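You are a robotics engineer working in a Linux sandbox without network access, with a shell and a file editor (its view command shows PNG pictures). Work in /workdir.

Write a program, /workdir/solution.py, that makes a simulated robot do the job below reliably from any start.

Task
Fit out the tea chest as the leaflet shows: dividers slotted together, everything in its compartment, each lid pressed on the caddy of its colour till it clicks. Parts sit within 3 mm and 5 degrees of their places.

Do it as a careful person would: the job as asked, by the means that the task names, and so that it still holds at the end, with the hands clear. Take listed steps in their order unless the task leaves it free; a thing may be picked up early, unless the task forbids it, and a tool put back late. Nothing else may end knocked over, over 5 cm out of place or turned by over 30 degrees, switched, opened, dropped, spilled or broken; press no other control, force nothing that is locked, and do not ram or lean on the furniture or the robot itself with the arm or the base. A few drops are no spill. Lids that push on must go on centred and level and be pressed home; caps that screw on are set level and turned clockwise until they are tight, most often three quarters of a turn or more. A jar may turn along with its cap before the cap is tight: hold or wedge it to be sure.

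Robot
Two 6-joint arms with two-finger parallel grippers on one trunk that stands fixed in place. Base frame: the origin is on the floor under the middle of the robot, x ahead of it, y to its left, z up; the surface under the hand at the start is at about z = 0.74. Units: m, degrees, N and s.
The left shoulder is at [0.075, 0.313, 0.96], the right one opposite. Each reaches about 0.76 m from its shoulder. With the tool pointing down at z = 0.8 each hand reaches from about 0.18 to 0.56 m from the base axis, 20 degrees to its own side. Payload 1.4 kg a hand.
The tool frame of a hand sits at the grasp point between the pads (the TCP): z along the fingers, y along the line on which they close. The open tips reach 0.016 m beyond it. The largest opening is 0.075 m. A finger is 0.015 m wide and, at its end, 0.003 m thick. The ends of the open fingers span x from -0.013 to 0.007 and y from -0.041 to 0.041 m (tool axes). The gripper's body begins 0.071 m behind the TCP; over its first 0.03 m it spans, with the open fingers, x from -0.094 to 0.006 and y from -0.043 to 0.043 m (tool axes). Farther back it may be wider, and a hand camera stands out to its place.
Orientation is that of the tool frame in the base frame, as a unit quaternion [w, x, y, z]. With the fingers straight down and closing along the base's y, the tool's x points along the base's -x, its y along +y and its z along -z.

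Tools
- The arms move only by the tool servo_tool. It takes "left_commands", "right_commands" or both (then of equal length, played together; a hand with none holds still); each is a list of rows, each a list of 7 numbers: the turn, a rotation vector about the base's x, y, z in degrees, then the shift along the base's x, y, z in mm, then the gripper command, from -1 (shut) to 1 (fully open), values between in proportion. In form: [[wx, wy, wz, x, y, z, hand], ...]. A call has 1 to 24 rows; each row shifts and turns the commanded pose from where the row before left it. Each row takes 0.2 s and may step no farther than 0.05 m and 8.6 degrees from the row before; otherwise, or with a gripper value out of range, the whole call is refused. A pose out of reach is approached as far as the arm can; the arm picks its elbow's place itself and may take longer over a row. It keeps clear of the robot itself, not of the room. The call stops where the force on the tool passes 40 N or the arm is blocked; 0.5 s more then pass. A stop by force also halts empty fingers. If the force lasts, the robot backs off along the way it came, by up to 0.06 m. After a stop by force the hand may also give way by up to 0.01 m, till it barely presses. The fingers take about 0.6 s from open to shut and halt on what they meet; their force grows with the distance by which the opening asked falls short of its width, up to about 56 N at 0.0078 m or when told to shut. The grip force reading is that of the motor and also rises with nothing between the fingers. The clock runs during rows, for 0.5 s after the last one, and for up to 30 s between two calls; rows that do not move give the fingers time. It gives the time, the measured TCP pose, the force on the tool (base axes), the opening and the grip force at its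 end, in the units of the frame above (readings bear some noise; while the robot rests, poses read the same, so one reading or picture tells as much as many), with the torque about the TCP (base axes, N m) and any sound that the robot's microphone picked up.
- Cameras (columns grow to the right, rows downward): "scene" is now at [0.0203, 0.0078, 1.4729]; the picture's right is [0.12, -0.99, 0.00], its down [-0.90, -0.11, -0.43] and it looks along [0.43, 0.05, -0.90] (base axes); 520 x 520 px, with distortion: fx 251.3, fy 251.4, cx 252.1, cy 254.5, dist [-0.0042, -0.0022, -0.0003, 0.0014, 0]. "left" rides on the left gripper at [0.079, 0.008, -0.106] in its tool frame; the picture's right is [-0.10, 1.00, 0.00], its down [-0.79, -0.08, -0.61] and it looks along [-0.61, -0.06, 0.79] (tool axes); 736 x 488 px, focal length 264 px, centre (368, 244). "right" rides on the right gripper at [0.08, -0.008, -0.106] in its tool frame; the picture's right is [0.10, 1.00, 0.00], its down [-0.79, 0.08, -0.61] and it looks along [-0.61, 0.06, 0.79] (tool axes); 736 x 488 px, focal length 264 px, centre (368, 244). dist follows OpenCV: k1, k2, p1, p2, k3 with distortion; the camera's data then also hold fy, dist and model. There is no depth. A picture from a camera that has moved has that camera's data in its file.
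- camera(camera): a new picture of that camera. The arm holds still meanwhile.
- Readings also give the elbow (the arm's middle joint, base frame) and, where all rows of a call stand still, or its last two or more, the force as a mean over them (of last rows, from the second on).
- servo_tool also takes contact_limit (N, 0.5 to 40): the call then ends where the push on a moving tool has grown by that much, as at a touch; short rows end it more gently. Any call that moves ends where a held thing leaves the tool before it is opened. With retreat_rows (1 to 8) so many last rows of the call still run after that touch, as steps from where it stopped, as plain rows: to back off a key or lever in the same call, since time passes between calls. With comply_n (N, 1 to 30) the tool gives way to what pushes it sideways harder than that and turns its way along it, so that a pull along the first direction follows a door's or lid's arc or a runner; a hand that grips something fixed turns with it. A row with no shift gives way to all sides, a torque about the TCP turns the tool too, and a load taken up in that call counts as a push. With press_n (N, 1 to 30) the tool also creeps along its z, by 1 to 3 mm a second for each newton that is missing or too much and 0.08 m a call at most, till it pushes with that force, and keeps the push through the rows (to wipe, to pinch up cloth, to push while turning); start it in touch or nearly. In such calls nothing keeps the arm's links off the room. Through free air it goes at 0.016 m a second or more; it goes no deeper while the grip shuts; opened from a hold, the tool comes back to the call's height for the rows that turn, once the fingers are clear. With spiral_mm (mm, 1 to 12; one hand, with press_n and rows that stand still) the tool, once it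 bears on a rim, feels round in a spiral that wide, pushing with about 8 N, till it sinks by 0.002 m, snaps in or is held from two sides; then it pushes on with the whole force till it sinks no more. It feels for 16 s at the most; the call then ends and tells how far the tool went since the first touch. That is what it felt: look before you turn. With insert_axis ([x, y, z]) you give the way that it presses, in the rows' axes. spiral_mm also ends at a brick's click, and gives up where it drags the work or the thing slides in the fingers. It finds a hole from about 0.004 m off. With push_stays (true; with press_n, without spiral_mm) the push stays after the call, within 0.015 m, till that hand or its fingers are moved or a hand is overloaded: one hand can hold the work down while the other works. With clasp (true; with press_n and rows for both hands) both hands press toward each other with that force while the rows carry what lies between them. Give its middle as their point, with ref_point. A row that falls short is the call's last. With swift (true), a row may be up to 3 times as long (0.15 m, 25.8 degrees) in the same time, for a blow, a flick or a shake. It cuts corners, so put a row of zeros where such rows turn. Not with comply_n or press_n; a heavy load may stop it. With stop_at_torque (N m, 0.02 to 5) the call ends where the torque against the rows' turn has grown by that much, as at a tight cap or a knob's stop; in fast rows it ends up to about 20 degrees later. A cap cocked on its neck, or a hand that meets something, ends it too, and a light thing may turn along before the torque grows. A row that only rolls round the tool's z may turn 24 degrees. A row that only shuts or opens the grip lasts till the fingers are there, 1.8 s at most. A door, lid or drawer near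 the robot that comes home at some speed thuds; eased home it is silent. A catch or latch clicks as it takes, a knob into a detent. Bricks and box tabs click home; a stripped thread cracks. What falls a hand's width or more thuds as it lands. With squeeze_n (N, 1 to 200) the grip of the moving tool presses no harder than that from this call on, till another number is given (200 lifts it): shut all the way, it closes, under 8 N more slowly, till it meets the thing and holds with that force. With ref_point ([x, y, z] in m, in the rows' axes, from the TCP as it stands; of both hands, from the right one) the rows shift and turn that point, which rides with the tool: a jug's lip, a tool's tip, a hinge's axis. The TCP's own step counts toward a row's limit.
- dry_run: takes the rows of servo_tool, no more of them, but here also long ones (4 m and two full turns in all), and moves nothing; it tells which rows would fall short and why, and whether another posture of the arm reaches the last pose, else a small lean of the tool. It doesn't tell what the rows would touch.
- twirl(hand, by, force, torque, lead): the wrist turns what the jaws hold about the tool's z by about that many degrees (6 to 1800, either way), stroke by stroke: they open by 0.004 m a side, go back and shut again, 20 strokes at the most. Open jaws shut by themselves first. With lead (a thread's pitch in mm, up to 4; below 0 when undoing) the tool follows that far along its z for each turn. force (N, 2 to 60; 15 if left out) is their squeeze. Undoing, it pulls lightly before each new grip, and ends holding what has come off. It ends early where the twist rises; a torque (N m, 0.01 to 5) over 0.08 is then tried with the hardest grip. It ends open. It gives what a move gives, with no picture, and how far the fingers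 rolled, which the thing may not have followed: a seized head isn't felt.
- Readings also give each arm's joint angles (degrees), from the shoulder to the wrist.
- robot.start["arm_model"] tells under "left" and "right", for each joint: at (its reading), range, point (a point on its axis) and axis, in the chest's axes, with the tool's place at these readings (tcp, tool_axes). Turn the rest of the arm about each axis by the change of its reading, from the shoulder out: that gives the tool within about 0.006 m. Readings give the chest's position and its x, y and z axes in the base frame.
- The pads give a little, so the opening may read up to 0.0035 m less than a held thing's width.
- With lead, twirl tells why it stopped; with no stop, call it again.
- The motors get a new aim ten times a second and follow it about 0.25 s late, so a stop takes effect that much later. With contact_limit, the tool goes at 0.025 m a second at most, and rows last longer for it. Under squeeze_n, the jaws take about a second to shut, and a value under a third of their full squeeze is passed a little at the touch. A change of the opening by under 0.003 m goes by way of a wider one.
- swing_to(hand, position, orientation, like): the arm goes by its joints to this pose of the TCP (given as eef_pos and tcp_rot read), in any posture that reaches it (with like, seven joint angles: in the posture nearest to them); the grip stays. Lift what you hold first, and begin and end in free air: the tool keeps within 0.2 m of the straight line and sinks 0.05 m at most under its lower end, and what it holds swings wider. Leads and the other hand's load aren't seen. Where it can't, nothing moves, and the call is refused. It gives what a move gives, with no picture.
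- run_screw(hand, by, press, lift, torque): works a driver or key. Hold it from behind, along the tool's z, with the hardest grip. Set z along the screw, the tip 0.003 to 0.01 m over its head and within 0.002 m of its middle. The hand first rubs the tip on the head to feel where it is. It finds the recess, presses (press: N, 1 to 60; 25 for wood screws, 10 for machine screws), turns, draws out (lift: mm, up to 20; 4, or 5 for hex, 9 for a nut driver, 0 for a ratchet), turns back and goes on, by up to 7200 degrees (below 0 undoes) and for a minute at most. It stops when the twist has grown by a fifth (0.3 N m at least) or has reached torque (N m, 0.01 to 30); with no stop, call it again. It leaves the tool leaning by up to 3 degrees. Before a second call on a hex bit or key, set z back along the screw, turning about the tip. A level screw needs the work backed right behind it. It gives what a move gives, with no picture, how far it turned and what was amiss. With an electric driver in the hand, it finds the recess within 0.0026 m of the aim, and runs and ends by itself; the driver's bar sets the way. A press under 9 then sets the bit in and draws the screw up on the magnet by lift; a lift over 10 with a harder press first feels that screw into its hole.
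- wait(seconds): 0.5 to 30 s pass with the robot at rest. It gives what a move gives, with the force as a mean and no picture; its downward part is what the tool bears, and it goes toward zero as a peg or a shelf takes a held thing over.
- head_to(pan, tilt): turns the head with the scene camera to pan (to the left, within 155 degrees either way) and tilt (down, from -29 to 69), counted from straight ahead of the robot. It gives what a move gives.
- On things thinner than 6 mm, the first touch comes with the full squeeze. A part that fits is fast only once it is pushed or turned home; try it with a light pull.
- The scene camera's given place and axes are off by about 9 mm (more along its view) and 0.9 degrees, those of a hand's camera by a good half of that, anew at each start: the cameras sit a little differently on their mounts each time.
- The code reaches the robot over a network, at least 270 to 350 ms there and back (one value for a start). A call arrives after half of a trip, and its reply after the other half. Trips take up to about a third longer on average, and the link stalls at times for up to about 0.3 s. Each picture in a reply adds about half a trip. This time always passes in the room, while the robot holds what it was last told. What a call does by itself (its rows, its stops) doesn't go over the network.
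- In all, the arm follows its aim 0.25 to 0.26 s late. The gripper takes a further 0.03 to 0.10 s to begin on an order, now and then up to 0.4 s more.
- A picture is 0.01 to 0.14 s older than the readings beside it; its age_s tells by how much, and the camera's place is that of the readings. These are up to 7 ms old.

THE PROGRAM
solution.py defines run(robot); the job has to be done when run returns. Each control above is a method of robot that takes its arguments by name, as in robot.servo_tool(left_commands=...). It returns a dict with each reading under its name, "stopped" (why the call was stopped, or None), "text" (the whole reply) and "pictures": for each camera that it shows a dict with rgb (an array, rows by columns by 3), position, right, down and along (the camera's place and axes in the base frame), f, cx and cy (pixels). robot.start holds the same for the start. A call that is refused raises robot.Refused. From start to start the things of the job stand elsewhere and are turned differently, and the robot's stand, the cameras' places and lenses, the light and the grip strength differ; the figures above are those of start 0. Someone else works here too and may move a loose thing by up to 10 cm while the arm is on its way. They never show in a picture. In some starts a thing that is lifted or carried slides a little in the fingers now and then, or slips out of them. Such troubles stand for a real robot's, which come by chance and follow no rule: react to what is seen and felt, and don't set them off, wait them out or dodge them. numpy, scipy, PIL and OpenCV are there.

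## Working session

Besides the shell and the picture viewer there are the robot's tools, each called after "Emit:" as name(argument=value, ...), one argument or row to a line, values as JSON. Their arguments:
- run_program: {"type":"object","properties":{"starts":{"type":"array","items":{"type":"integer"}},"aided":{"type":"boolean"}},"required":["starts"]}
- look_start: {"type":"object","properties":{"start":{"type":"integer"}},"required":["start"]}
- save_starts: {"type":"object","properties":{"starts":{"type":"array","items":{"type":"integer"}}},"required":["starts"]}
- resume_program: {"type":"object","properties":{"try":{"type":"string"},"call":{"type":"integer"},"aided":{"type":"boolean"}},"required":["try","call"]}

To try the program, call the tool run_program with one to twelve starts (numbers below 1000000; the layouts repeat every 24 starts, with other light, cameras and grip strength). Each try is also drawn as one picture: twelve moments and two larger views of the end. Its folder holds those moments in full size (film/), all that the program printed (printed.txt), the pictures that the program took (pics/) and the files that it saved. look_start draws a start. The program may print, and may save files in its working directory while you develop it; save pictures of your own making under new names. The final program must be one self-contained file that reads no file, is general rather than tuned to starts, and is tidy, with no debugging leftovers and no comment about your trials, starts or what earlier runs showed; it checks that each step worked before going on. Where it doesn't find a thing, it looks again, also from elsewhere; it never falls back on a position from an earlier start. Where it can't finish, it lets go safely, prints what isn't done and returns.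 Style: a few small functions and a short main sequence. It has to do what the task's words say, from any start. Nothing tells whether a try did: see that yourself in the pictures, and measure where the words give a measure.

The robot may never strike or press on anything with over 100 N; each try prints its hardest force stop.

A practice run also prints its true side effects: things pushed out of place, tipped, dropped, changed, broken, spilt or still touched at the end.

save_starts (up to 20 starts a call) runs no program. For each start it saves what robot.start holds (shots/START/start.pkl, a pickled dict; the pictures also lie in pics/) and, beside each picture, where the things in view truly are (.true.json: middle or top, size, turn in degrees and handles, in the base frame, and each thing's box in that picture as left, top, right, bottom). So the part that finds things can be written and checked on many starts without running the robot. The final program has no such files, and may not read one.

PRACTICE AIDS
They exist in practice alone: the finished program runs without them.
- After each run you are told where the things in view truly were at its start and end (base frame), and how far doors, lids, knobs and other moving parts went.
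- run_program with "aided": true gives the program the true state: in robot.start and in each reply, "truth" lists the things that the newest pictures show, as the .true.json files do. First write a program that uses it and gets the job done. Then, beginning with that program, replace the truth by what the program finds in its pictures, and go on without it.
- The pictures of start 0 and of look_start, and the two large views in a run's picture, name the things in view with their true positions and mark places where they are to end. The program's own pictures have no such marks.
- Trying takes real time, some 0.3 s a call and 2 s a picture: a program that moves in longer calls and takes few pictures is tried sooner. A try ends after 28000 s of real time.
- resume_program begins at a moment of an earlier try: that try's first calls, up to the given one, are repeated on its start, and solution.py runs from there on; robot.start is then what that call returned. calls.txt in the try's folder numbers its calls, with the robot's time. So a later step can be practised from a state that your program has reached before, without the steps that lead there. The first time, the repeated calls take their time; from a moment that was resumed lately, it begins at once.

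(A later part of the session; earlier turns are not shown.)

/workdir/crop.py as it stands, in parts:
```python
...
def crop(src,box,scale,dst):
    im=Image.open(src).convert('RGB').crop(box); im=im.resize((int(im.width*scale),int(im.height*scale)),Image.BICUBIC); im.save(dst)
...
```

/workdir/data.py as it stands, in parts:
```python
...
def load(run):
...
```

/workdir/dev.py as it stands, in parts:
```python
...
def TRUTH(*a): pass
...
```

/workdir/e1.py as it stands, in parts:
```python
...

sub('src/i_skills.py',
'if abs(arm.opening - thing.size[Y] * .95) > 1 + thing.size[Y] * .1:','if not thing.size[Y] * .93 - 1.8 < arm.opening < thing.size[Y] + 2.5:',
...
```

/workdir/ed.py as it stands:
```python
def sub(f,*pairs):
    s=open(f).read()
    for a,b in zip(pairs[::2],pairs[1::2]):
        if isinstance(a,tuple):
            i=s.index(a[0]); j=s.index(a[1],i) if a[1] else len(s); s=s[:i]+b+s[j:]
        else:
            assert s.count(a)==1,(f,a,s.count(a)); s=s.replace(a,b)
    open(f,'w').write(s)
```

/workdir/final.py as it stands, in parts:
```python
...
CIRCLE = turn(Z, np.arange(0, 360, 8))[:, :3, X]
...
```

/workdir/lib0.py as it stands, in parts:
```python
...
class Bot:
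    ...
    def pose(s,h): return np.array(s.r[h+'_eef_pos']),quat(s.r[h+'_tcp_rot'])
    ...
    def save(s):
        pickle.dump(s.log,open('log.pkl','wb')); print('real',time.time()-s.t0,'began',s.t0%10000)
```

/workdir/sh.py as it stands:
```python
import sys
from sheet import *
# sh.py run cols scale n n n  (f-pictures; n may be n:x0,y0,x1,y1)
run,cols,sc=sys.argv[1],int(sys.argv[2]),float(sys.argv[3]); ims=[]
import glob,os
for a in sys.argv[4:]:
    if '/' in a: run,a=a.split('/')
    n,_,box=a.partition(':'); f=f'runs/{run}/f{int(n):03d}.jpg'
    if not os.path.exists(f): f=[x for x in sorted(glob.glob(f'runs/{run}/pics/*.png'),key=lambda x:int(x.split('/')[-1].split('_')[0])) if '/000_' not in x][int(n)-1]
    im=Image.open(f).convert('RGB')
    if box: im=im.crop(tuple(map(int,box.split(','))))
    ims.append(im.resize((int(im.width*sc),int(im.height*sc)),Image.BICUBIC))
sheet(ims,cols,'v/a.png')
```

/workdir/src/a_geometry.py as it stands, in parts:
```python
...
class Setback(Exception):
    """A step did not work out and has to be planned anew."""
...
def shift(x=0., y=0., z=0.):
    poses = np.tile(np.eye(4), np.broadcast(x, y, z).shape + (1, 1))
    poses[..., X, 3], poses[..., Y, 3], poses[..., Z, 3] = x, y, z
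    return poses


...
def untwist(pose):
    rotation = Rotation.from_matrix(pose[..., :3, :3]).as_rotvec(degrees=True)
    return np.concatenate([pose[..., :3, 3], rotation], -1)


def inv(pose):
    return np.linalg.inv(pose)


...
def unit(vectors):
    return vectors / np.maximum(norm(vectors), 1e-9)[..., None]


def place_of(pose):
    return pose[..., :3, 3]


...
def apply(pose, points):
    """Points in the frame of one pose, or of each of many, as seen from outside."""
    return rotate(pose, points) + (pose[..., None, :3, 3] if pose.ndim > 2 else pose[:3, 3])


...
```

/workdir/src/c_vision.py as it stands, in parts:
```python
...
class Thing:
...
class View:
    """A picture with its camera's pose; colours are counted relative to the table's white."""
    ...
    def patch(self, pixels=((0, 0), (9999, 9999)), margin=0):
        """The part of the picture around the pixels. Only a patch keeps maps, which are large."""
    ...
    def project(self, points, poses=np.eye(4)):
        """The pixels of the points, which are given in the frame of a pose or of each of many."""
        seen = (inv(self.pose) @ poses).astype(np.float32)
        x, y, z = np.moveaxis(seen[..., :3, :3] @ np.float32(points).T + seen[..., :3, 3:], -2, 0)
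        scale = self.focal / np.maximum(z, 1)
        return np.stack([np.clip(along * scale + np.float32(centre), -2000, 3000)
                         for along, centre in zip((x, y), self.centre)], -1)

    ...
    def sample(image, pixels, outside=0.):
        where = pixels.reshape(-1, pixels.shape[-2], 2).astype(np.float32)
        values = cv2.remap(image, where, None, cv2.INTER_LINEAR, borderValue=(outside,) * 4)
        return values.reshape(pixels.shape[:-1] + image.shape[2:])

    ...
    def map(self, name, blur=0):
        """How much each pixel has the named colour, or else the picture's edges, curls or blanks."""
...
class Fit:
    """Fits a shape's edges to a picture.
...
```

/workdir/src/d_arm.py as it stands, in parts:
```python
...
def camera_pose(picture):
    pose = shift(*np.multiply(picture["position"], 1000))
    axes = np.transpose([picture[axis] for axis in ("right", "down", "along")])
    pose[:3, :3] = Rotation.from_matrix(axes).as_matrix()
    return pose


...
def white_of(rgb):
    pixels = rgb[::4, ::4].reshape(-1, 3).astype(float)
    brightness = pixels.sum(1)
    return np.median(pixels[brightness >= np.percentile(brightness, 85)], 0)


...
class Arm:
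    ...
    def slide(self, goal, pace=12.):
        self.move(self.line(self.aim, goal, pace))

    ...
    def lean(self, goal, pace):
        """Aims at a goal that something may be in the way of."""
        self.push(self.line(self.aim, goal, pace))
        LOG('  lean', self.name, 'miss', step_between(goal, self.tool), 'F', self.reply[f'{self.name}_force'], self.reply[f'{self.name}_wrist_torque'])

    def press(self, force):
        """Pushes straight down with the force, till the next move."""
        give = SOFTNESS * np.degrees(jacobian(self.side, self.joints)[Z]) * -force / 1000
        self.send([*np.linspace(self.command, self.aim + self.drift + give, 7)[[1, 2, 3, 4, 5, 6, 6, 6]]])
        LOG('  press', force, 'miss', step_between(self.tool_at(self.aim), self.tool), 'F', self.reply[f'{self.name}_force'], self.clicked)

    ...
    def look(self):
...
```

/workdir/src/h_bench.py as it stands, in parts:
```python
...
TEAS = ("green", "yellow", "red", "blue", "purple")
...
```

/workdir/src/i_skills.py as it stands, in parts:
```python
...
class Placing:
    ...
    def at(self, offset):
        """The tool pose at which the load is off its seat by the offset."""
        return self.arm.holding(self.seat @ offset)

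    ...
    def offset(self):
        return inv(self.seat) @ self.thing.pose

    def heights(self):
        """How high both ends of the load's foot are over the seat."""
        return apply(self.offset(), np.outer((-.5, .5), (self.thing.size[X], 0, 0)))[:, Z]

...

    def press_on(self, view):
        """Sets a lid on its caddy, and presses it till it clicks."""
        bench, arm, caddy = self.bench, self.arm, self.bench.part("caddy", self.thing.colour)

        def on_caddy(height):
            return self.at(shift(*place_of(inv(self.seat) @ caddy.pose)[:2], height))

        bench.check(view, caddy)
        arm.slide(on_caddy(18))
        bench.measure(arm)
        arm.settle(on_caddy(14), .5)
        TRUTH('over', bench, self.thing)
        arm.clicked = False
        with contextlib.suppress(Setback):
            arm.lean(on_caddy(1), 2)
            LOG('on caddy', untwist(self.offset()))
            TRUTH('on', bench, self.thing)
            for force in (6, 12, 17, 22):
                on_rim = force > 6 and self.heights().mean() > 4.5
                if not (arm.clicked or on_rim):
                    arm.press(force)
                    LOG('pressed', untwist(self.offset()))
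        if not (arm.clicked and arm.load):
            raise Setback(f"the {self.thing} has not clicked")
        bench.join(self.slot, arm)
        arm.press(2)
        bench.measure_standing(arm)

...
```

```bash
cd /workdir && sed -n 488,560p runs/040_start241/calls.txt | awk '{printf "%s:%s:%s ", $1,$2,substr($4,1,3)}'; echo; timeout 60 python3 sh.py 040_start241 3 .6 511 517 519 521 526 528 540 542 788; cat src/h_bench.py
```

```text
488:795.4:ser 489:797.4:ser 490:801.8:ser 491:802.1:cam 492:803.8:ser 493:804.1:cam 494:805.4:ser 495:806.4:ser 496:808.8:ser 497:811.3:ser 498:813.8:ser 499:816.2:ser 500:818.7:ser 501:821.0:ser 502:824.7:ser 503:826.0:ser 504:827.0:ser 505:828.0:ser 506:830.1:ser 507:831.3:ser 508:834.9:ser 509:836.9:ser 510:841.1:ser 511:842.3:ser 512:843.3:ser 513:844.4:ser 514:846.4:ser 515:847.6:ser 516:852.8:ser 517:854.0:ser 518:855.1:ser 519:856.1:ser 520:858.1:ser 521:859.4:ser 522:863.0:ser 523:864.2:ser 524:865.2:ser 525:866.2:ser 526:868.3:ser 527:869.5:ser 528:873.7:ser 529:875.0:ser 530:876.0:ser 531:877.0:ser 532:879.0:ser 533:880.3:ser 534:885.6:ser 535:886.8:ser 536:887.8:ser 537:888.9:ser 538:890.9:ser 539:892.1:ser 540:898.0:ser 541:904.0:ser 542:906.1:ser 543:912.1:ser 544:914.4:ser 545:919.4:ser 546:920.6:ser 547:921.6:ser 548:922.6:ser 549:928.7:ser 550:930.2:ser 551:936.3:ser 552:939.1:ser 553:940.4:ser 554:941.4:ser 555:942.4:ser 556:948.5:ser 557:950.2:ser 558:952.3:ser 559:956.4:ser 560:957.6:ser 


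# ---------------------------------------------------------------- the bench

FLOOR, DEPTH, LID_SEAT = 8., 37.7, 50.
IN_PLANE = np.array([1, 0, 1, 0, 1, 0])
TEAS = ("green", "yellow", "red", "blue", "purple")
ROW = (112, 56, 0, -56, -112)
# The leaflet, in its order: what goes where in the chest.
LEAFLET = (
    [("long divider", "wood", shift(z=FLOOR) @ turn(Z, 90))]
    + [("short divider", "wood", shift(0, y, FLOOR)) for y in (-84, -28, 28, 84)]
    + [("caddy", tea, shift(28, y, FLOOR)) for tea, y in zip(TEAS, ROW)]
    + [("lid", tea, shift(28, y, FLOOR + LID_SEAT)) for tea, y in zip(TEAS, ROW)]
    + [("carton", "pink", shift(-28, 0, FLOOR))]
    + [("jar", colour, shift(-28, y, FLOOR))
       for colour, y in (("amber", -112), ("white", -56), ("white", 56), ("amber", 112))])


class Slot:
    """A place in the chest, and the part that has been put there."""

    def __init__(self, kind, colour, place):
        self.kind, self.colour, self.place, self.part = kind, colour, place, None
        self.tolerance, self.steps_left, self.blocked = 2., 26, False

    def __str__(self):
        return f"{self.colour} {self.kind} at y = {self.place[Y, 3]:.0f} mm"

    def suits(self, part):
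        return (part.kind, part.colour) == (self.kind, self.colour)

    def filled(self):
        return self.part is not None and self.part.stowed

    def miss(self, chest):
        """How far the part is off its place, in mm; a degree counts as 0.6 mm."""
        off = inv(chest.pose @ self.place) @ self.part.pose
        heading = 0 if self.part.round else abs((heading_of(off) + 45) % 90 - 45)
        return max(norm(place_of(off)), .6 * lean_of(off), .6 * heading)

    def done(self, chest):
        """Whether the part sits well enough. A caddy is centred when it gets its lid."""
        return self.filled() and self.miss(chest) < min(self.tolerance, 2.8) + 3 * (self.kind == "caddy")


class Bench:
    """The arms, and what is known of the table: the chest, the parts, and their slots."""

    def __init__(self, robot):
        self.arms = [Arm(robot, "left", 1), Arm(robot, "right", -1)]
        self.slots = [Slot(*entry) for entry in LEAFLET]
        self.parts = [Thing(kind, colour) for kind, colour, _ in LEAFLET]
        self.robot, self.chest, self.bounds, self.chest_lost, self.doubtful = robot, None, None, False, []

    def get_to_know(self):
        """Calibrates the arms, and finds the chest, the table's edges and the parts."""
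        for arm in self.arms:
            arm.park()
        self.chest = find_chest(self.robot)
        views = survey(self.arms, self.chest, table_spots(self.chest), calibrate(self.arms, self.chest))
        self.bounds = table_bounds(views, self.chest)
        detect(views, [self.chest] + self.parts, self.parts, table_floor(self.bounds))
        LOG('bounds', self.bounds - place_of(self.chest.pose), 'missing', [str(part) for part in self.parts if part.pose is None])

    def clear_view(self):
        for arm in self.arms:
            arm.rise()
            if not arm.load:
                arm.set_grip(FULL_OPENING)
            arm.park()

    def search(self, thing):
        """Looks for a thing around where it was last seen, or else for all loose ones anew."""
        spots, floors = table_spots(self.chest), table_floor(self.bounds)
        wanted = [part for part in self.parts if part.pose is None]
        if thing.searches > 1 or thing.last_seen is not None and self.over_chest(thing.last_seen):
            floors = np.vstack([floors, chest_floors(self.chest)])
        if thing.last_seen is not None and thing.searches % 2 == 0:
            spots = spots[norm((spots - thing.last_seen)[:, :2]) < 140]
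            floors = floors[norm((floors - thing.last_seen)[:, :2]) < 220]
        else:
            wanted = [part for part in self.parts if not part.stowed]
        thing.searches += 1
        self.clear_view()
        views = survey(self.arms, self.chest, spots)
        for part in wanted:
            part.pose = None
        detect(views, [self.chest] + self.parts, wanted, floors)
        LOG('search', thing, None if thing.pose is None else untwist(thing.pose))
        if thing.pose is None:
            raise Setback(f"the {thing} is not to be seen")

    def search_chest(self):
        self.clear_view()
        self.set_chest(find_chest(self.robot).pose)
        self.chest_lost = False

    def other(self, arm):
        return self.arms[arm is self.arms[0]]

    def nearer_arm(self, thing):
        return min(self.arms, key=lambda arm: norm(shoulder(arm.side) - place_of(thing.pose)))

    def far_off(self, thing):
        return norm((shoulder(self.nearer_arm(thing).side) - place_of(thing.middle()))[:2]) > FAR_OFF

    def part(self, kind, colour):
        return next(part for part in self.parts if (part.kind, part.colour) == (kind, colour))

    def seat_for(self, part, *preferred):
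        """The pose in the chest that the part is bound for."""
        slots = [*preferred, *sorted(self.slots, key=Slot.filled)]
        return self.chest.pose @ next(slot.place for slot in slots if slot.suits(part))

    def assign(self, slot, part):
        for other in self.slots:
            if other.part is part:
                other.part = None
        slot.part = part

    def ready(self, slot):
        """Whether the earlier steps that the slot builds on are done."""
        return all(other.filled() for other in self.slots[:self.slots.index(slot)]
                   if "divider" in other.kind or slot.kind == "lid" and other.colour == slot.colour)

    def join(self, slot, arm):
        """Notes that the lid in the arm's fingers and its caddy are one thing from now on."""
        lid, caddy, lower = slot.part, self.part("caddy", slot.colour), shift(z=-LID_SEAT)
        closed = Thing("closed caddy", slot.colour, lid.pose @ lower)
        arm.load, arm.grasp, arm.goes_left = (closed, arm.load[1] @ lower), arm.tool, 2
        slot.kind, slot.place, slot.part = closed.kind, slot.place @ lower, closed
        self.parts = [part for part in self.parts if part not in (lid, caddy)] + [closed]
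        self.slots = [other for other in self.slots if other.part is not caddy]

    def loose_parts(self, *but):
        return [part for part in self.parts if part.pose is not None and not part.stowed and part not in but]

    def solids(self, *but):
        return solids_of([self.chest] + self.parts, but)

    def screens(self, view, *but):
        """All that may hide something from a hand's camera, the other hand included."""
        other = self.other(view.arm)
        return self.solids(*but) + hand_solids(other.tool, other.opening)

    def over_chest(self, point):
        return (abs(apply(inv(self.chest.pose), point))[:2] < self.chest.size[:2] / 2).all()

    def gap_at(self, pose):
        """By how much the fingers may open wider than a thing at the pose."""
        return RELEASE_GAP if self.over_chest(place_of(pose)) else PICK_GAP

    def set_chest(self, pose):
        for part in self.parts:
            if part.stowed:
                part.pose = pose @ inv(self.chest.pose) @ part.pose
        self.chest.pose = pose

    def dividers(self):
        return [part for part in self.parts if part.stowed and "divider" in part.kind]

    def chest_edges(self, eye):
        """The edges of the chest, and the far top edges of the dividers in it."""
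        edges = self.chest.edges(eye)
        for part in self.dividers():
            seat = inv(self.chest.pose) @ part.pose
            away = -np.sign(apply(inv(seat), eye)[Y])
            ends = apply(seat, np.array([(x * part.size[X], 2 * away, part.size[Z]) for x in (-.47, .47)]))
            edges += line(*ends, seat[:3, Y] * away, part.colour)
        return edges

    def chest_in(self, view):
        """The chest's pose as the picture shows it."""
        start = shift(*self.chest.pose[:2, 3], TABLE) @ turn(Z, heading_of(self.chest.pose))
        screens = self.screens(view, self.chest, *self.dividers())
        for slack in (4, 12, 30):
            fit = Fit(view, self.chest_edges, start, start, (slack, slack, 2.5, .6, .6, slack / 4), screens)
            LOG('  chest', view.arm.name, fit.offset, 'q', fit.quality, 'shown', fit.shown)
            SHOW(view, fit, 'chest')
            if fit.quality > .6:
                return fit.pose
        self.chest_lost = True
        raise Setback("the chest is not where it was")

    def look_at_chest(self, arm):
        view = arm.look()
        self.set_chest(self.chest_in(view))
        return view

    def standing(self, view, part):
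        """Fits a part that stands on the chest's floor."""
        seat = inv(self.chest.pose) @ part.pose
        start = self.chest.pose @ shift(*seat[:2, 3], FLOOR) @ turn(Z, heading_of(seat))
        fit = Fit(view, part.edges, start, start, (2.5, 2.5, .3, .1, .1, 3), self.screens(view, part))
        LOG('  standing', part, untwist(inv(self.chest.pose) @ fit.pose), 'q', fit.support, fit.tint, 'shown', fit.shown)
        SHOW(view, fit, str(part))
        return fit

    def check(self, view, part):
        """Takes from a picture where a part stands in the chest. Tells whether it shows."""
        fit = self.standing(view, part)
        if fit.found():
            part.pose = fit.pose
        TRUTH('stowed', self, part)
        return fit.found()

    def measure_standing(self, arm):
        """Takes from a picture how the load sits in the fingers while it stands in the chest."""
        thing = arm.load[0]
        self.check(self.look_at_chest(arm), thing)
        arm.load = thing, inv(arm.tool) @ thing.pose

    def review(self):
        """Looks from several sides at where the parts stand in the chest."""
        sightings = {part: [] for part in self.parts if part.stowed and part not in self.dividers()}
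        self.clear_view()
        for view in survey(self.arms, self.chest, self.chest.corners()):
            self.set_chest(self.chest_in(view))
            for part, seen in sightings.items():
                fit = self.standing(view, part)
                if fit.found():
                    seen.append((untwist(inv(part.pose) @ fit.pose), (fit.shown * fit.support) ** 2))
        for part, seen in sightings.items():
            if seen:
                offsets, weights = zip(*seen)
                part.pose = part.pose @ twist(np.average(offsets, 0, weights))
                TRUTH('review', self, part)
            else:
                part.lose("is not in its compartment")

    def sight(self, arm, thing, slack, height):
        """Takes a thing's pose from a new picture."""
        view = self.look_at_chest(arm) if self.over_chest(place_of(thing.pose)) else arm.look()
        if thing.stowed:
            self.check(view, thing)
            return
        fit = refit(view, thing, thing.pose, slack, self.screens(view, thing), height)
        LOG('  sight', thing, step_between(thing.pose, fit.pose), 'q', fit.support, fit.tint, 'shown', fit.shown)
        SHOW(view, fit, str(thing))
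        if not fit.found():
            raise thing.lose("is not where it was")
        thing.pose = fit.pose

    def measure(self, arm, watcher=None):
        """Takes from pictures where the chest is, and how the arm's load sits in its fingers.

        A watcher's side view adds how the load has slid and turned between the pads.
        """
        view, thing = self.look_at_chest(arm), arm.load[0]
        start, pinch = arm.tool @ twist(untwist(arm.load[1]) * IN_PLANE), arm.tool @ shift(z=PINCH)
        if watcher:
            side = watcher.look()
            side.pose = self.chest.pose @ inv(self.chest_in(side)) @ side.pose
        for spread in ((3, .7, 3, .6, 4, .6), (8, 1, 8, 1, 12, 1)):
            fit = Fit(view.uncovered(), thing.edges, start, pinch, spread,
                      self.screens(view, thing) + hand_solids(arm.tool, arm.opening))
            LOG('  load', thing, fit.offset, 'q', fit.support, fit.tint, 'shown', fit.shown)
            SHOW(view, fit, 'load')
            if watcher:
                fit = Fit(side, thing.edges, fit.pose if fit.found() else start, pinch,
                          spread * IN_PLANE + .01, self.screens(side, thing))
                LOG('  side', thing, fit.offset, 'q', fit.support, fit.tint, 'shown', fit.shown)
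                SHOW(side, fit, 'load')
            if fit.found():
                thing.pose, arm.load = fit.pose, (thing, inv(arm.tool) @ fit.pose)
                TRUTH('held', self, thing)
                return view
        raise Setback(f"the {thing} is not to be seen in the fingers")Traceback (most recent call last):
  File "/workdir/sh.py", line 9, in <module>
    if not os.path.exists(f): f=[x for x in sorted(glob.glob(f'runs/{run}/pics/*.png'),key=lambda x:int(x.split('/')[-1].split('_')[0])) if '/000_' not in x][int(n)-1]
                                ~~~~~~~~~~~~~~~~~~~~~~~~~~~~~~~~~~~~~~~~~~~~~~~~~~~~~~~~~~~~~~~~~~~~~~~~~~~~~~~~~~~~~~~~~~~~~~~~~~~~~~~~~~~~~~~~~~~~~~~~~~~~~^^^^^^^^^^
IndexError: list index out of range
```

View /workdir/v/a.png

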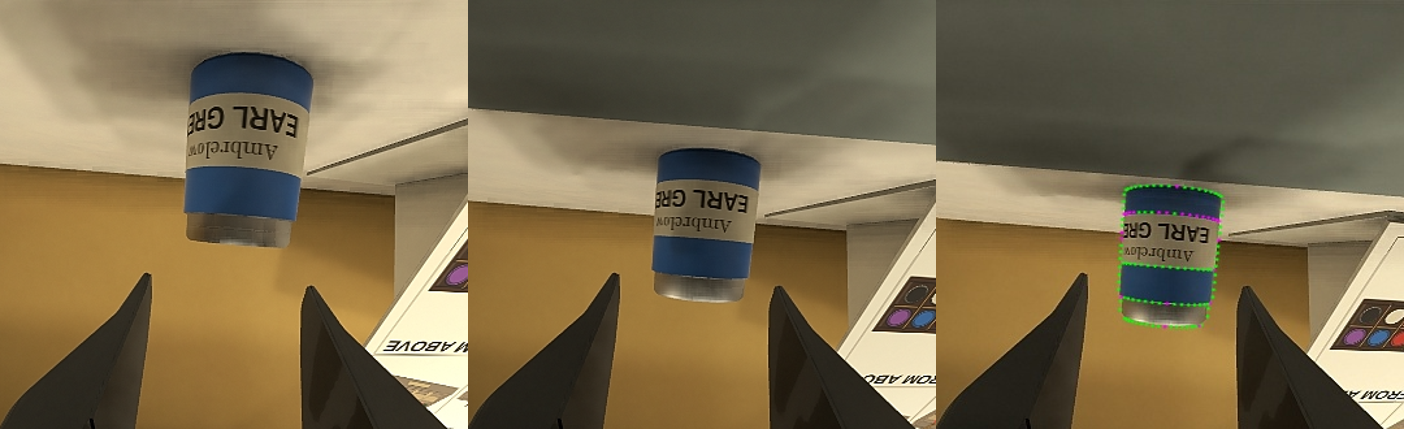

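```bash
cd /workdir && timeout 60 python3 -c "
from PIL import Image
ns=[517,519,521,526,528,540,542,788]
W=Image.new('RGB',(4*400,2*400))
for i,n in enumerate(ns):
    W.paste(Image.open(f'runs/040_start241/pics/{n}_right.png').crop((170,60,570,460)),((i%4)*400,(i//4)*400))
W.save('v/a.png')
W=Image.new('RGB',(3*520,3*330))
for i,n in enumerate([240,242,243,244,245,246,247,248,249]):
    import glob
    fs=sorted(glob.glob(f'runs/040_start{n}/pics/*.png'),key=lambda x:int(x.split('/')[-1].split('_')[0]))
    W.paste(Image.open(fs[-1]).crop((108,30,628,360)),((i%3)*520,(i//3)*330))
W.save('v/b.png')
"; sed -n 466,503p runs/040_start241/calls.txt | awk '{printf "%s:%s:%s ", $1,$2,substr($4,1,3)}'
```

```text
466:763.1:ser 467:764.5:ser 468:766.4:ser 469:766.7:cam 470:770.5:ser 471:770.8:cam 472:773.2:ser 473:773.5:cam 474:774.8:ser 475:776.4:ser 476:778.4:ser 477:782.0:ser 478:782.3:cam 479:784.0:ser 480:784.4:cam 481:785.6:ser 482:786.6:ser 483:787.7:ser 484:788.7:ser 485:789.7:ser 486:790.7:ser 487:793.0:ser 488:795.4:ser 489:797.4:ser 490:801.8:ser 491:802.1:cam 492:803.8:ser 493:804.1:cam 494:805.4:ser 495:806.4:ser 496:808.8:ser 497:811.3:ser 498:813.8:ser 499:816.2:ser 500:818.7:ser 501:821.0:ser 502:824.7:ser 503:826.0:ser 
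```

View /workdir/v/a.png

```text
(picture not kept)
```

View /workdir/v/b.png

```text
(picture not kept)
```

```bash
cd /workdir && sed -n 110,180p src/b_shapes.py; grep -n -A75 "^class Fit" src/c_vision.py; grep -n -A16 -E "^def (attempt|persist)" src/*.py | cut -d- -f3-; grep -l "not clicked" runs/0[23]*/printed.txt runs/0[23]*/out.txt 2>/dev/null
```

```text
    return (tin_edges(eye, colour) + wall_edges(eye, 23.75, 50, 65, colour)
            + rim_edges(eye, 23.15, 65.3, 1, colour, colour))


def jar_edges(eye, colour):
    body, cap, top, label, radius, crown = colour, colour, colour, [], 20.35, (19.85, 57.1)
    if colour == "amber":
        body, cap, top, radius, crown = "honey", "dark", "grey", 20, (19.35, 57.4)
        label = rim_edges(eye, 21.2, 11.9, 1, body, flat=False) + rim_edges(eye, 21.2, 30.2, -1, body, flat=False)
    return (rim_edges(eye, 21, 1.2, -1, body, body) + wall_edges(eye, 21.2, 1, 11, body) + label
            + wall_edges(eye, 21.2, 12, 30, None) + wall_edges(eye, 21.2, 31, 41, body)
            + rim_edges(eye, radius, 45.3, -1, cap, flat=False) + wall_edges(eye, radius, 46, 56, cap)
            + rim_edges(eye, *crown, 1, top, top))


# Each kind's edges, its size, and whether it is round. Its origin is the middle of its foot.
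KINDS = {
    "chest": (chest_edges, (130, 298, 45), False),
    "long divider": (long_edges, (283, 4, 38), False),
    "short divider": (short_edges, (115, 4, 38), False),
    "carton": (carton_edges, (47, 47, 58), False),
    "caddy": (caddy_edges, (46, 46, 60), True),
    "lid": (lid_edges, (48, 48, 16), True),
    "closed caddy": (closed_caddy_edges, (48, 48, 66), True),
    "jar": (jar_edges, (42, 42, 58), True),
}

# A finger's cross-sections: place along the tool's z, back edge along x, thickness.
FINGER = np.array([(16, -3, 2.9), (0, -17, 5.7), (-10.6, -28, 7.6), (-36, -53, 18.3),
                   (-46.5, -71, 22.6), (-58, -94, 23.5), (-70, -94, 24)])
FINGER_FRONT = 6.9
FULL_OPENING = 75.


def finger_sections(opening):
    """The corners of both fingers' cross-sections, as [finger, section, corner, xyz]."""
    return np.array([[[(x, side * (opening / 2 + y), z)
                       for x in (FINGER_FRONT, back) for y in (0, thickness)]
                      for z, back, thickness in FINGER] for side in (-1, 1)])


def finger_edges(opening):
    """The fingers' outlines as their own camera sees them."""
    edges = []
    for side, finger in zip((-1, 1), finger_sections(opening)):
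        edges += line(finger[0, 1], finger[2, 1], (0, side, 0), "dark", 2)
        edges += line(finger[2, 1], finger[4, 1], (0, side, 0), "dark")
        edges += line((-14.5, side * opening / 2, 3), (-46, side * (opening / 2 + 2.2), -28),
                      (0, -side, 0), "dark")
    return edges


def hand_points(opening):
    """Points on the fingers, the gripper's body, the wrist and the camera, in the tool frame."""
    sections = finger_sections(opening)
    tips = [sections[:, 0] + share * (sections[:, 1] - sections[:, 0]) for share in (.3, .6)]
    sections = np.concatenate([np.stack(tips, 1), sections, (sections[:, 2:3] + sections[:, 3:4]) / 2], 1)
    middles = (sections[:, :, :2] + sections[:, :, 2:]) / 2
    body = grid((-94, -44, 7), (-44, 0, 44), (-71, -100))
    wrist = grid((-76, -12), (-32, 32), (-150, -200))
    camera = grid([66], (-22, 22), (-98, -128)), grid([94], (-22, 0, 22), (-98, -113, -128))
    return np.vstack([sections.reshape(-1, 3), middles.reshape(-1, 3), *map(np.transpose, (body, wrist, *camera))])


def hand_solids(tool, opening):
    """Boxes that hold a hand, to tell what it hides and where another hand cannot go."""
    boxes = [((-44, 0, -86), (51, 45, 17)), ((-44, 0, -170), (34, 34, 70)), ((45, 0, -116), (50, 22, 18))]
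    for (tip, _, _), (root, back, thickness) in zip(FINGER[:-1], FINGER[1:]):
        boxes += [(((FINGER_FRONT + back) / 2, side * (opening + thickness) / 2, (tip + root) / 2),
                   ((FINGER_FRONT - back) / 2, thickness / 2, (tip - root) / 2)) for side in (-1, 1)]
    return [(tool @ shift(*at), np.array(half), False) for at, half in boxes]
256:class Fit:
257-    """Fits a shape's edges to a picture.
258-
259-    The shape may shift and turn about the pivot by about the six numbers of the spread.
260-    The result has the pose, the share of the samples that show, and the share of these that
261-    lie on an edge (support) and have their colour (tint).
262-    """
263-
264-    def __init__(self, view, edges_of, start, pivot, spread, solids=()):
265-        self.edges_of, self.solids = edges_of, solids
266-        self.pivot, self.lever = pivot, inv(pivot) @ start
267-        self.pose, self.offset, self.prior = start, np.zeros(6), np.diag(spread)
268-        self.shown = self.support = self.tint = self.quality = 0.
269-        outline = Outline(view, edges_of, start, solids)
270-        if len(outline.points) < 8:
271-            return
272-        pixels = view.project(outline.points, start)
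273-        swing = view.project(outline.points, self.pose_at(self.prior)) - pixels
274-        swing = np.median(norm(swing), 1).max()
275-        self.view = view.patch(pixels, 25 + 2.5 * swing)
276-        self.search(outline, swing)
277-        for reach in (20, 14, 8, 4, 3, 2, 2):
278-            if reach <= max(4, min(1.5 * swing, np.linalg.eigvalsh(np.cov(pixels.T))[0] ** .5 / 2)):
279-                self.refine(reach)
280-
281-    def pose_at(self, offsets):
282-        return self.pivot @ twist(offsets) @ self.lever
283-
284-    def found(self):
285-        """Whether the shape shows where it was expected to be."""
286-        return self.shown > .1 and self.support > np.interp(self.tint, (.05, .2, .6), (.7, .48, .4))
287-
288-    def search(self, outline, swing):
289-        outline.thin(70)
290-        random, best = np.random.default_rng(0), np.zeros((1, 6))
291-        for count, width in ((800, 1.2), (350, .3), (200, .12)):
292-            offsets = best[np.arange(count) % len(best)] + random.normal(size=(count, 6)) @ self.prior * width
293-            offsets = np.vstack([best, offsets])
294-            blur = 6 if swing * width > 18 else 3 if swing * width > 5 else 1.5
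295-            score = outline.rough_score(self.view, self.pose_at(offsets), blur)
296-            best = offsets[np.argsort(.004 * norm(offsets @ inv(self.prior)) ** 2 - score)[:10]]
297-        self.offset, self.pose = best[0], self.pose_at(best[0])
298-
299-    def refine(self, reach):
300-        outline = Outline(self.view, self.edges_of, self.pose, self.solids)
301-        if len(outline.points) < 8:
302-            return
303-        pixels, normals, found, weight, shown, tint = outline.match(self.view, self.pose, reach)
304-        stiffness = inv(self.prior.T @ self.prior)
305-        for _ in range(4):
306-            poses = self.pose_at(self.offset + .1 * np.eye(7, 6))
307-            moved = np.sum((self.view.project(outline.points, poses) - pixels) * normals, -1)
308-            miss, slopes = found - moved[6], (moved[:6] - moved[6]) / .1
309-            trust = weight / (1 + (miss / (reach * .2)) ** 2) / (reach * .3) ** 2
310-            information = (slopes * trust) @ slopes.T + stiffness
311-            pull = slopes @ (trust * miss) - stiffness @ self.offset
312-            self.offset = self.offset + np.linalg.solve(information, pull)
313-        self.pose = self.pose_at(self.offset)
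314-        self.shown = shown.sum() / outline.total
315-        self.support = np.sum((weight > 0) & (abs(miss) < .8)) / max(shown.sum(), 12)
316-        tint = tint[shown & ~np.isnan(tint)]
317-        self.tint = tint.sum() / max(len(tint), 4)
318-        self.quality = self.support * (.3 + .7 * ramp(self.tint, .1, .6))
319-        self.debug = (pixels - self.view.centre, normals, found, weight, shown, miss)
src/a_geometry.py:25:def attempt(step, *arguments):
    """Takes a step, and tells whether it went through."""
    try:
        step(*arguments)
    except Setback as setback:
        LOG('SETBACK', setback)
        print(f"Setback: {setback}.")
        return False
    return True


src/a_geometry.py:36:def persist(step, *arguments):
    return any(attempt(step, *arguments) for _ in range(3))


# ---------------------------------------------------------------- geometry

def shift(x=0., y=0., z=0.):
    poses = np.tile(np.eye(4), np.broadcast(x, y, z).shape + (1, 1))
    poses[..., X, 3], poses[..., Y, 3], poses[..., Z, 3] = x, y, z
    return poses


def turn(axis, angle):
    angle = np.radians(angle)
    a, b = (axis + 1) % 3, (axis + 2) % 3
    poses = np.tile(np.eye(4), angle.shape + (1, 1))
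    poses[..., a, a] = poses[..., b, b] = np.cos(angle)
runs/021_start80/printed.txt
runs/021_start91/printed.txt
runs/033_start135/printed.txt
runs/033_start139/printed.txt
runs/033_start164/printed.txt
runs/038_start187/printed.txt
runs/021_start80/out.txt
runs/021_start91/out.txt
runs/033_start135/out.txt
runs/033_start139/out.txt
runs/033_start164/out.txt
runs/038_start187/out.txt
```

```bash
cd /workdir && sed -n 1,255p src/c_vision.py | grep -v "^$" | sed -n 1,225p; grep -n -i -B2 -A6 -E "snap|click" mock2.py | head -50
```

```text
# ---------------------------------------------------------------- vision
class Thing:
    def __init__(self, kind, colour, pose=None):
        self.kind, self.colour, self.pose = kind, colour, pose
        self.stowed, self.last_seen, self.searches, self.taken_at = False, None, 0, None
        self.size, self.round = np.array(KINDS[kind][1], float), KINDS[kind][2]
        self.tall = self.size[Z] > 50
    def __str__(self):
        return f"{self.colour} {self.kind}"
    def lose(self, reason):
        """Notes that the thing has to be looked for. Returns the setback that this is."""
        if self.pose is not None:
            self.last_seen, self.searches = place_of(self.middle()), 0
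        self.pose, self.stowed = None, False
        return Setback(f"the {self} {reason}")
    @property
    def toppled(self):
        return lean_of(self.pose) > 45
    def edges(self, eye):
        return KINDS[self.kind][0](eye, self.colour)
    def middle(self, pose=None):
        return (self.pose if pose is None else pose) @ shift(z=self.size[Z] / 2)
    def corners(self, pose=None):
        """The corners of the box around it, and the middles of the box's long edges."""
        points = np.transpose(grid((-.5, 0, .5), (-.5, .5), (0, 1))) * self.size
        return apply(self.pose if pose is None else pose, points)
    def bottom(self, pose):
        """The height of its lowest point."""
        half, up = self.size / 2, abs(pose[Z, :3])
        depth = half[Z] * up[Z] + half[X] * norm(up[:2]) if self.round else half @ up
        return self.middle(pose)[Z, 3] - depth
    def solids(self, pose=None):
        """The boxes or cylinders it is made of: middle pose, half size, whether round."""
        middle = self.middle(pose)
        if self.kind != "chest":
            return [(middle, self.size / 2, self.round)]
        walls = [((x, 0, 0), (5.5, 149, 22.5)) for x in (-59.5, 59.5)]
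        walls += [((0, y, 0), (65, 5.5, 22.5)) for y in (-143.5, 143.5)]
        return [(middle @ shift(*at), np.array(half), False) for at, half in walls]
def hidden(eye, points, solids):
    """Which points one of the solids hides from the eye; one that holds the eye does not."""
    if not solids:
        return np.zeros(len(points), bool)
    middles, halves, is_round = map(np.array, zip(*solids))
    local = apply(inv(middles), eye[None])[:, 0]
    inward = inv(middles @ turn(Z, is_round * np.degrees(np.arctan2(local[:, Y], local[:, X]))))
    origin = np.moveaxis(apply(inward, points), -1, 0)
    ray = np.moveaxis(apply(inward, eye[None]), -1, 0) - origin + 1e-6
    centre, half = -origin / ray, halves.T[..., None] / abs(ray)
    first, last = (centre - half).max(0), (centre + half).min(0)
    return ((np.maximum(first, 1.5 / norm(points - eye)) < last) & (last < 1)).any(0)
def ramp(values, low, high):
    return np.clip((values - low) / (high - low), 0, 1)
def alignment(edges, normals):
    """How well samples of an edge map run across the normals, from -1 to 1."""
    x, y = np.moveaxis(normals, -1, 0)
    return (edges[..., 0] * (x * x - y * y) + edges[..., 1] * 2 * x * y) / (x * x + y * y + 1e-6)
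class View:
    """A picture with its camera's pose; colours are counted relative to the table's white."""
    def __init__(self, picture, pose, white):
        self.pose, self.focal = pose, picture["f"]
        self.centre = np.array([picture["cx"], picture["cy"]]) - .5
        self.rgb, self.white = picture["rgb"], white
        self.covered = np.zeros(self.rgb.shape[:2], np.uint8)
        self.maps, self.sketches = None, {}
    def patch(self, pixels=((0, 0), (9999, 9999)), margin=0):
        """The part of the picture around the pixels. Only a patch keeps maps, which are large."""
        if self.maps is not None:
            return self
        size = np.array(self.covered.shape[::-1])
        left, top = corner = np.clip(np.min(pixels, 0) - margin, 0, size - 8).astype(int)
        right, bottom = np.clip(np.max(pixels, 0) + margin, corner + 8, size).astype(int)
        patch = copy.copy(self)
        patch.rgb, patch.covered = self.rgb[top:bottom, left:right], self.covered[top:bottom, left:right]
        patch.centre, patch.maps = self.centre - corner, {}
        return patch
    def sketch(self, name):
        """A small blurred copy of the named map."""
        if not self.sketches:
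            patch = self.patch()
            self.sketches = {key: patch.map(key, 3)[::4, ::4].copy() for key in (*COLOURS, "edges", "curls", "blank")}
        return self.sketches[name]
    def glimpse(self, name, points):
        return self.sample(self.sketch(name), self.project(points) / 4)
    def white_discs(self, middles, radius):
        """How much each of the points looks like the middle of a level white disc."""
        rims = self.project(CIRCLE[::5] * radius, shift(*middles.T))
        normals = (np.roll(rims, 1, 1) - np.roll(rims, -1, 1))[..., ::-1] * np.float32([1, -1])
        return alignment(self.sample(self.sketch("edges"), rims / 4), normals).mean(1) * self.glimpse("blank", middles)
    def project(self, points, poses=np.eye(4)):
        """The pixels of the points, which are given in the frame of a pose or of each of many."""
        seen = (inv(self.pose) @ poses).astype(np.float32)
        x, y, z = np.moveaxis(seen[..., :3, :3] @ np.float32(points).T + seen[..., :3, 3:], -2, 0)
        scale = self.focal / np.maximum(z, 1)
        return np.stack([np.clip(along * scale + np.float32(centre), -2000, 3000)
                         for along, centre in zip((x, y), self.centre)], -1)
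    @staticmethod
    def sample(image, pixels, outside=0.):
        where = pixels.reshape(-1, pixels.shape[-2], 2).astype(np.float32)
        values = cv2.remap(image, where, None, cv2.INTER_LINEAR, borderValue=(outside,) * 4)
        return values.reshape(pixels.shape[:-1] + image.shape[2:])
    def shows(self, pixels):
        return self.sample(self.covered, pixels, 255) == 0
    def cover(self, tool, opening, margin=5):
        """Marks the pixels that the camera's own hand takes up."""
        sections = finger_sections(opening)
        parts = [finger[k:k + 2].reshape(-1, 3) for finger in sections for k in range(len(FINGER) - 1)]
        parts.append(np.transpose(grid((-94, 6), (-44, 44), (-63, -125))))
        mask = np.zeros(self.covered.shape, np.uint8)
        for corners in parts:
            pixels = np.round(self.project(corners, tool)).astype(np.int32)
            cv2.fillConvexPoly(mask, cv2.convexHull(pixels), 255)
        self.covered = cv2.dilate(mask, np.ones((margin, margin), np.uint8))
    def uncovered(self):
        view = copy.copy(self)
        view.covered = np.zeros_like(self.covered)
        return view
    def map(self, name, blur=0):
        """How much each pixel has the named colour, or else the picture's edges, curls or blanks."""
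        if (name, blur) not in self.maps:
            if blur:
                result = cv2.GaussianBlur(self.map(name), (0, 0), blur)
            else:
                result = self.colour_map(*COLOURS[name]) if name in COLOURS else getattr(self, name)()
                result[self.covered > 0] *= name == "smooth"
            self.maps[name, blur] = result
        return self.maps[name, blur]
    def smooth(self):
        return cv2.GaussianBlur(self.rgb / np.float32(self.white), (0, 0), .7)
    def edges(self):
        """The direction of each pixel's edge, as the cosine and sine of twice its angle."""
        smooth = np.log(cv2.GaussianBlur(self.map("smooth"), (0, 0), .6) + .06)
        gx, gy = (cv2.Sobel(smooth, -1, *order, scale=1 / 8) for order in ((1, 0), (0, 1)))
        xx, yy, xy = (cv2.transform(a * b, np.ones((1, 3))) for a, b in ((gx, gx), (gy, gy), (gx, gy)))
        return np.dstack([xx - yy, 2 * xy]) / (xx + yy + 6e-4)[..., None]
    def curls(self):
        """Where white things have edges that run in many directions."""
        busy = cv2.GaussianBlur(norm(self.map("edges")), (0, 0), 6) - norm(self.map("edges", 6))
        return 3 * busy * self.map("white", 6) ** 2
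    def blank(self):
        """Where white things have no edges."""
        return self.map("white") * (1 - norm(self.map("edges")))
    def colour_map(self, hue, spread, saturation, brightness):
        if "hue" not in self.maps:
            red, green, blue = cv2.split(np.log(self.map("smooth") + .04))
            strength, angle = cv2.cartToPolar(red - (green + blue) / 2, (green - blue) * .866)
            self.maps["hue"] = np.degrees(angle), strength, np.exp(cv2.max(red, cv2.max(green, blue))) - .04
        angle, strength, value = self.maps["hue"]
        off = np.abs(angle - hue % 360)
        result = ramp(np.minimum(off, 360 - off), 2 * spread, spread)
        for measure, (low, high) in ((strength, saturation), (value, brightness)):
            result *= ramp(measure, low - .2 * abs(low), low + .2 * abs(low)) * ramp(measure, 1.2 * high, .8 * high)
        return result
class Outline:
    """The edge samples of a shape at a pose, without those that solids hide from the camera."""
    def __init__(self, view, edges_of, pose, solids=()):
        eye = apply(inv(pose), place_of(view.pose))
        points, along, outward, colours = np.split(np.vstack([np.empty((0, 10)), *edges_of(eye)]), [3, 6, 9], 1)
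        across = unit(np.cross(along, points - eye))
        across *= np.where(np.sum(across * outward, 1) < 0, -1, 1)[:, None]
        keep = ~hidden(place_of(view.pose), apply(pose, points), solids)
        keep &= norm(np.cross(along, unit(points - eye))) > .25
        self.total, self.points, self.colours = len(points), points[keep], colours[keep, 0]
        self.across = (across * norm(points - eye)[:, None] / view.focal)[keep]
    def thin(self, count):
        step = len(self.points) // count + 1
        self.points, self.colours, self.across = self.points[::step], self.colours[::step], self.across[::step]
        self.total /= step
    def groups(self):
        return [(name, self.colours == k) for k, name in enumerate(COLOURS) if k in self.colours]
    def rough_score(self, view, poses, blur):
        """How well the blurred picture bears out each of many poses."""
        inner, outer = (view.project(self.points + side * blur * self.across, poses)
                        for side in (-1, 1))
        score = alignment(view.sample(view.map("edges", blur * .6), (inner + outer) / 2), outer - inner).sum(-1)
        for colour, group in self.groups():
            image = view.map(colour, blur * .6)
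            contrast = view.sample(image, inner[:, group]) - view.sample(image, outer[:, group])
            score += contrast.sum(-1) * (.3 if colour in ("white", "grey", "dark") else 1.5)
        return score / self.total
    def match(self, view, pose, reach):
        """Looks across each sample for an edge. Gives its normal, offset, weight and colour."""
        pixels = view.project(self.points, pose)
        normals = unit(view.project(self.points + self.across, pose) - pixels)
        offsets = np.arange(-reach - 1, reach + 1.1, .5)
        track = pixels[:, None] + normals[:, None] * offsets[:, None]
        aside = normals[:, None, ::-1] * [-1.2, 1.2]
        strips = np.array([view.sample(view.map("smooth"), track + k * aside) for k in (-1, 0, 1)])
        profile = strips.mean(0)
        slope = norm(profile[:, 2:] - profile[:, :-2])
        slant = norm(strips[2] - strips[0])[:, 2:-2] / 2.4
        left, here, right = slope[:, :-2], slope[:, 1:-1], slope[:, 2:]
        strength = here / (profile[:, 2:-2].mean(-1) + .15)
        merit = (here >= left) * (here > right) * (here > 2 * slant) * ramp(strength, .012, .03)
        merit *= strength / (strength + .1) * np.exp(-.5 * (offsets[2:-2] / reach) ** 2)
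        tint = np.full(len(pixels), np.nan)
        for colour, group in self.groups():
            inner, outer = (view.sample(view.map(colour), track[group, 2:-2] + k * normals[group, None])
                            for k in (-2, 2))
            merit[group] *= .6 / reach + np.clip(inner - outer, 0, 1)
            tint[group] = inner[:, inner.shape[1] // 2]
        at = np.arange(len(pixels)), merit.argmax(1)
        bulge = np.maximum(2 * here[at] - left[at] - right[at], 1e-6)
        offset = offsets[2:-2][at[1]] + .25 * (right[at] - left[at]) / bulge
        clear = view.shows(track)
        middle = len(offsets) // 2
        shown = clear[:, middle - 4:middle + 5].all(1)
        weight = shown * clear[at[0], at[1] + 2] * (merit[at] > 0) * np.maximum(ramp(strength[at], 0, .08), .3)
        if reach > 4:
            weight *= np.where(np.isnan(tint), .1, ramp(merit[at], 0, .3))
        return pixels, normals, np.where(weight > 0, offset, 0), weight, shown, tint
37-        ev.append('>%d(%d) '%(180-lean_of(arm.tool),arm.joints_for(arm.tool)[1])); _let(bench,arm,stowed)
38-    _take,_let,_press=dev.take,dev.let_go,dev.Arm.press; dev.take,dev.let_go=take,let_go
39:    dev.Arm.press=lambda s,f:setattr(s,'clicked',True)
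40-    def search(th): raise KeyError
41-    b.search=search; t=time.process_time(); out=[]
42-    for a in b.arms: a.park()
43-    b.ready=lambda s:s.kind!='lid' or any(p.stowed and (p.kind,p.colour)==('caddy',s.colour) for p in b.parts)
44-    for s in b.slots[:int(os.environ.get('N',20))]:
45-        ev.clear()
```

```bash
cd /workdir && cat > /tmp/e2.py <<'EOF'
from ed import sub
sub('src/i_skills.py', '''    def press_on(self, view):
''', '''    def press_home(self, goal, snug):
        """Lowers a lid, and presses ever harder till it clicks. A loose one that stays high is on the rim."""
        with contextlib.suppress(Setback):
            self.arm.lean(goal, 2)
            LOG('on caddy', untwist(self.offset()))
            for force in (6, 12, 17, 22):
                on_rim = force > 6 and not snug and self.heights().mean() > 4.5
                if not (self.arm.clicked or on_rim):
                    self.arm.press(force)
                    LOG('pressed', untwist(self.offset()))

    def caddy_hangs(self):
        """Whether the caddy has come up with the lid: then its colour shows right under the lid."""
        view, lid = self.arm.look(), self.thing
        facing = CIRCLE @ unit(apply(inv(lid.pose), place_of(view.pose)) * [1, 1, 0]) > .8
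        pixels = view.project(CIRCLE[facing] * 23, lid.pose @ shift(z=np.array([-6, -8, -10])))
        return view.sample(view.patch().map(lid.colour), pixels).mean() > .7

    def press_on(self, view):
''', '''        arm.clicked = False
        with contextlib.suppress(Setback):
            arm.lean(on_caddy(1), 2)
            LOG('on caddy', untwist(self.offset()))
            TRUTH('on', bench, self.thing)
            for force in (6, 12, 17, 22):
                on_rim = force > 6 and self.heights().mean() > 4.5
                if not (arm.clicked or on_rim):
                    arm.press(force)
                    LOG('pressed', untwist(self.offset()))
        if not (arm.clicked and arm.load):
            raise Setback(f"the {self.thing} has not clicked")
''', '''        arm.clicked = snug = False
        self.press_home(on_caddy(1), snug)
        for _ in range(2):
            if arm.load and not arm.clicked:
                arm.slide(on_caddy(22), 6)
                snug = arm.clicked or self.caddy_hangs()
                if not snug:
                    break
                self.press_home(on_caddy(1), snug)
        if not (arm.load and (arm.clicked or snug)):
            raise Setback(f"the {self.thing} has not clicked")
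        if not arm.clicked:
            print(f"The {self.thing} has been pressed and holds fast, but no click was heard.")
''')
EOF
PYTHONPATH=/workdir python3 /tmp/e2.py && python3 fin.py /tmp/new.py && cat > /tmp/t.py <<'EOF'
import sys,glob,json,numpy as np
sys.path.insert(0,'/tmp')
from new import *
from PIL import Image
for run in sys.argv[1:]:
  for f in sorted(glob.glob(f'runs/{run}/pics/*.png')):
    n=int(f.split('/')[-1].split('_')[0]); side=f.split('_')[-1][:-4]
    if n<400 or n>690 or side=='scene': continue
    p=json.load(open(f[:-3]+'json')); p['rgb']=np.array(Image.open(f).convert('RGB'))
    cam=camera_pose(p); v=View(p,cam,white_of(p['rgb'])); s=1 if side=='left' else -1
    m=np.eye(4); m[:3,:3]=Rotation.from_matrix(np.transpose([[-.1*s,1,0],[-.79,-.08*s,-.61],[-.61,-.06*s,.79]])).as_matrix(); m[:3,3]=[80,8*s,-106]
    tool=cam@inv(m); at=place_of(tool@shift(z=8)); start=shift(*at)@shift(z=-9)
    px=v.project(at[None]); pa=v.patch(px,40)
    sc={c:pa.map(c).mean() for c in TEAS}; c=max(sc,key=sc.get)
    if sc[c]<.55: continue
    lid=Thing('lid',c); fit=Fit(v,lid.edges,start,start,(5,5,5,4,4,.1)); lid.pose=fit.pose
    facing = CIRCLE @ unit(apply(inv(lid.pose), place_of(v.pose)) * [1, 1, 0]) > .8
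    pixels = v.project(CIRCLE[facing] * 23, lid.pose @ shift(z=np.array([-6, -8, -10])))
    print(run[-3:],n,c,'z%.0f q%.2f'%(lid.pose[2,3]-798,fit.support),'HANG %.2f'%v.sample(v.patch().map(c), pixels).mean(),end=' | ')
  print()
EOF
(timeout 50 python3 /tmp/t.py 040_start241 > /tmp/o1 2>&1 & timeout 50 python3 /tmp/t.py 040_start243 > /tmp/o2 2>&1; wait); cat /tmp/o1 /tmp/o2; for r in 033_start135 033_start139 033_start164 038_start187; do grep -h -B9 -m1 "SETBACK.*not clicked" runs/$r/out.txt | grep -E "on caddy|pressed|SETBACK" | cut -c1-120; done
```

```text
unread attrs set() lines 2163 long []
241 410 green z49 q0.83 HANG 0.00 | 241 412 green z27 q0.81 HANG 0.00 | 241 419 green z10 q0.65 HANG 0.40 | 241 421 green z16 q0.68 HANG 0.51 | 241 439 yellow z45 q0.68 HANG 0.00 | 241 441 yellow z27 q0.72 HANG 0.00 | 241 449 yellow z9 q0.61 HANG 1.00 | 241 451 yellow z11 q0.64 HANG 1.00 | 241 466 red z44 q0.88 HANG 0.00 | 241 468 red z30 q0.85 HANG 0.00 | 241 476 red z8 q0.64 HANG 0.75 | 241 478 red z9 q0.68 HANG 0.76 | 241 495 blue z44 q0.89 HANG 0.00 | 241 497 blue z28 q0.85 HANG 0.00 | 241 509 blue z6 q0.73 HANG 0.90 | 241 511 blue z8 q0.69 HANG 0.89 | 241 526 purple z43 q0.86 HANG 0.00 | 241 528 purple z28 q0.85 HANG 0.00 | 241 540 purple z44 q0.70 HANG 1.00 | 241 542 purple z24 q0.66 HANG 1.00 | 
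243 484 green z38 q0.28 HANG 0.00 | 243 486 green z13 q0.49 HANG 0.00 | 243 487 green z14 q0.64 HANG 0.00 | 243 497 green z-7 q0.53 HANG 0.14 | 243 498 green z-7 q0.57 HANG 0.11 | 243 500 green z0 q0.58 HANG 0.09 | 243 501 green z2 q0.70 HANG 0.14 | 243 596 blue z27 q0.75 HANG 0.00 | 243 598 blue z16 q0.63 HANG 0.00 | 243 607 blue z-6 q0.53 HANG 0.92 | 243 609 blue z-5 q0.63 HANG 0.92 | 243 650 blue z-6 q0.68 HANG 0.64 | 243 652 blue z-4 q0.68 HANG 0.50 | 243 667 purple z27 q0.81 HANG 0.00 | 243 669 purple z11 q0.75 HANG 0.00 | 243 679 purple z-7 q0.55 HANG 1.00 | 243 681 purple z-5 q0.57 HANG 1.00 | 
[428 p149 t717] on caddy [ 0.7   0.01  8.31  0.19 -0.36 -0.05]
[429 p149 t719] pressed [ 2.63  1.69  5.59  0.62 -1.07  0.01]
[429 p149 t719] SETBACK the red lid has not clicked
[478 p174 t807] on caddy [ 7.29 -0.26 10.31 -0.06 -0.45  0.08]
[479 p174 t810] pressed [ 7.74  0.76  4.82 -0.01 -0.74  0.02]
[479 p174 t810] SETBACK the yellow lid has not clicked
[597 p218 t954] on caddy [ 5.52  1.99 11.6   0.36 -0.92 -0.11]
[598 p218 t956] pressed [ 5.23  0.72  7.39  0.07 -1.06 -0.17]
[598 p218 t956] SETBACK the yellow lid has not clicked
[589 p202 t908] on caddy [ 3.89 -1.48  8.88 -0.51 -0.61 -0.04]
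[590 p202 t910] pressed [ 3.44 -1.02  4.68 -0.24 -0.34 -0.14]
[590 p202 t910] SETBACK the blue lid has not clicked
```

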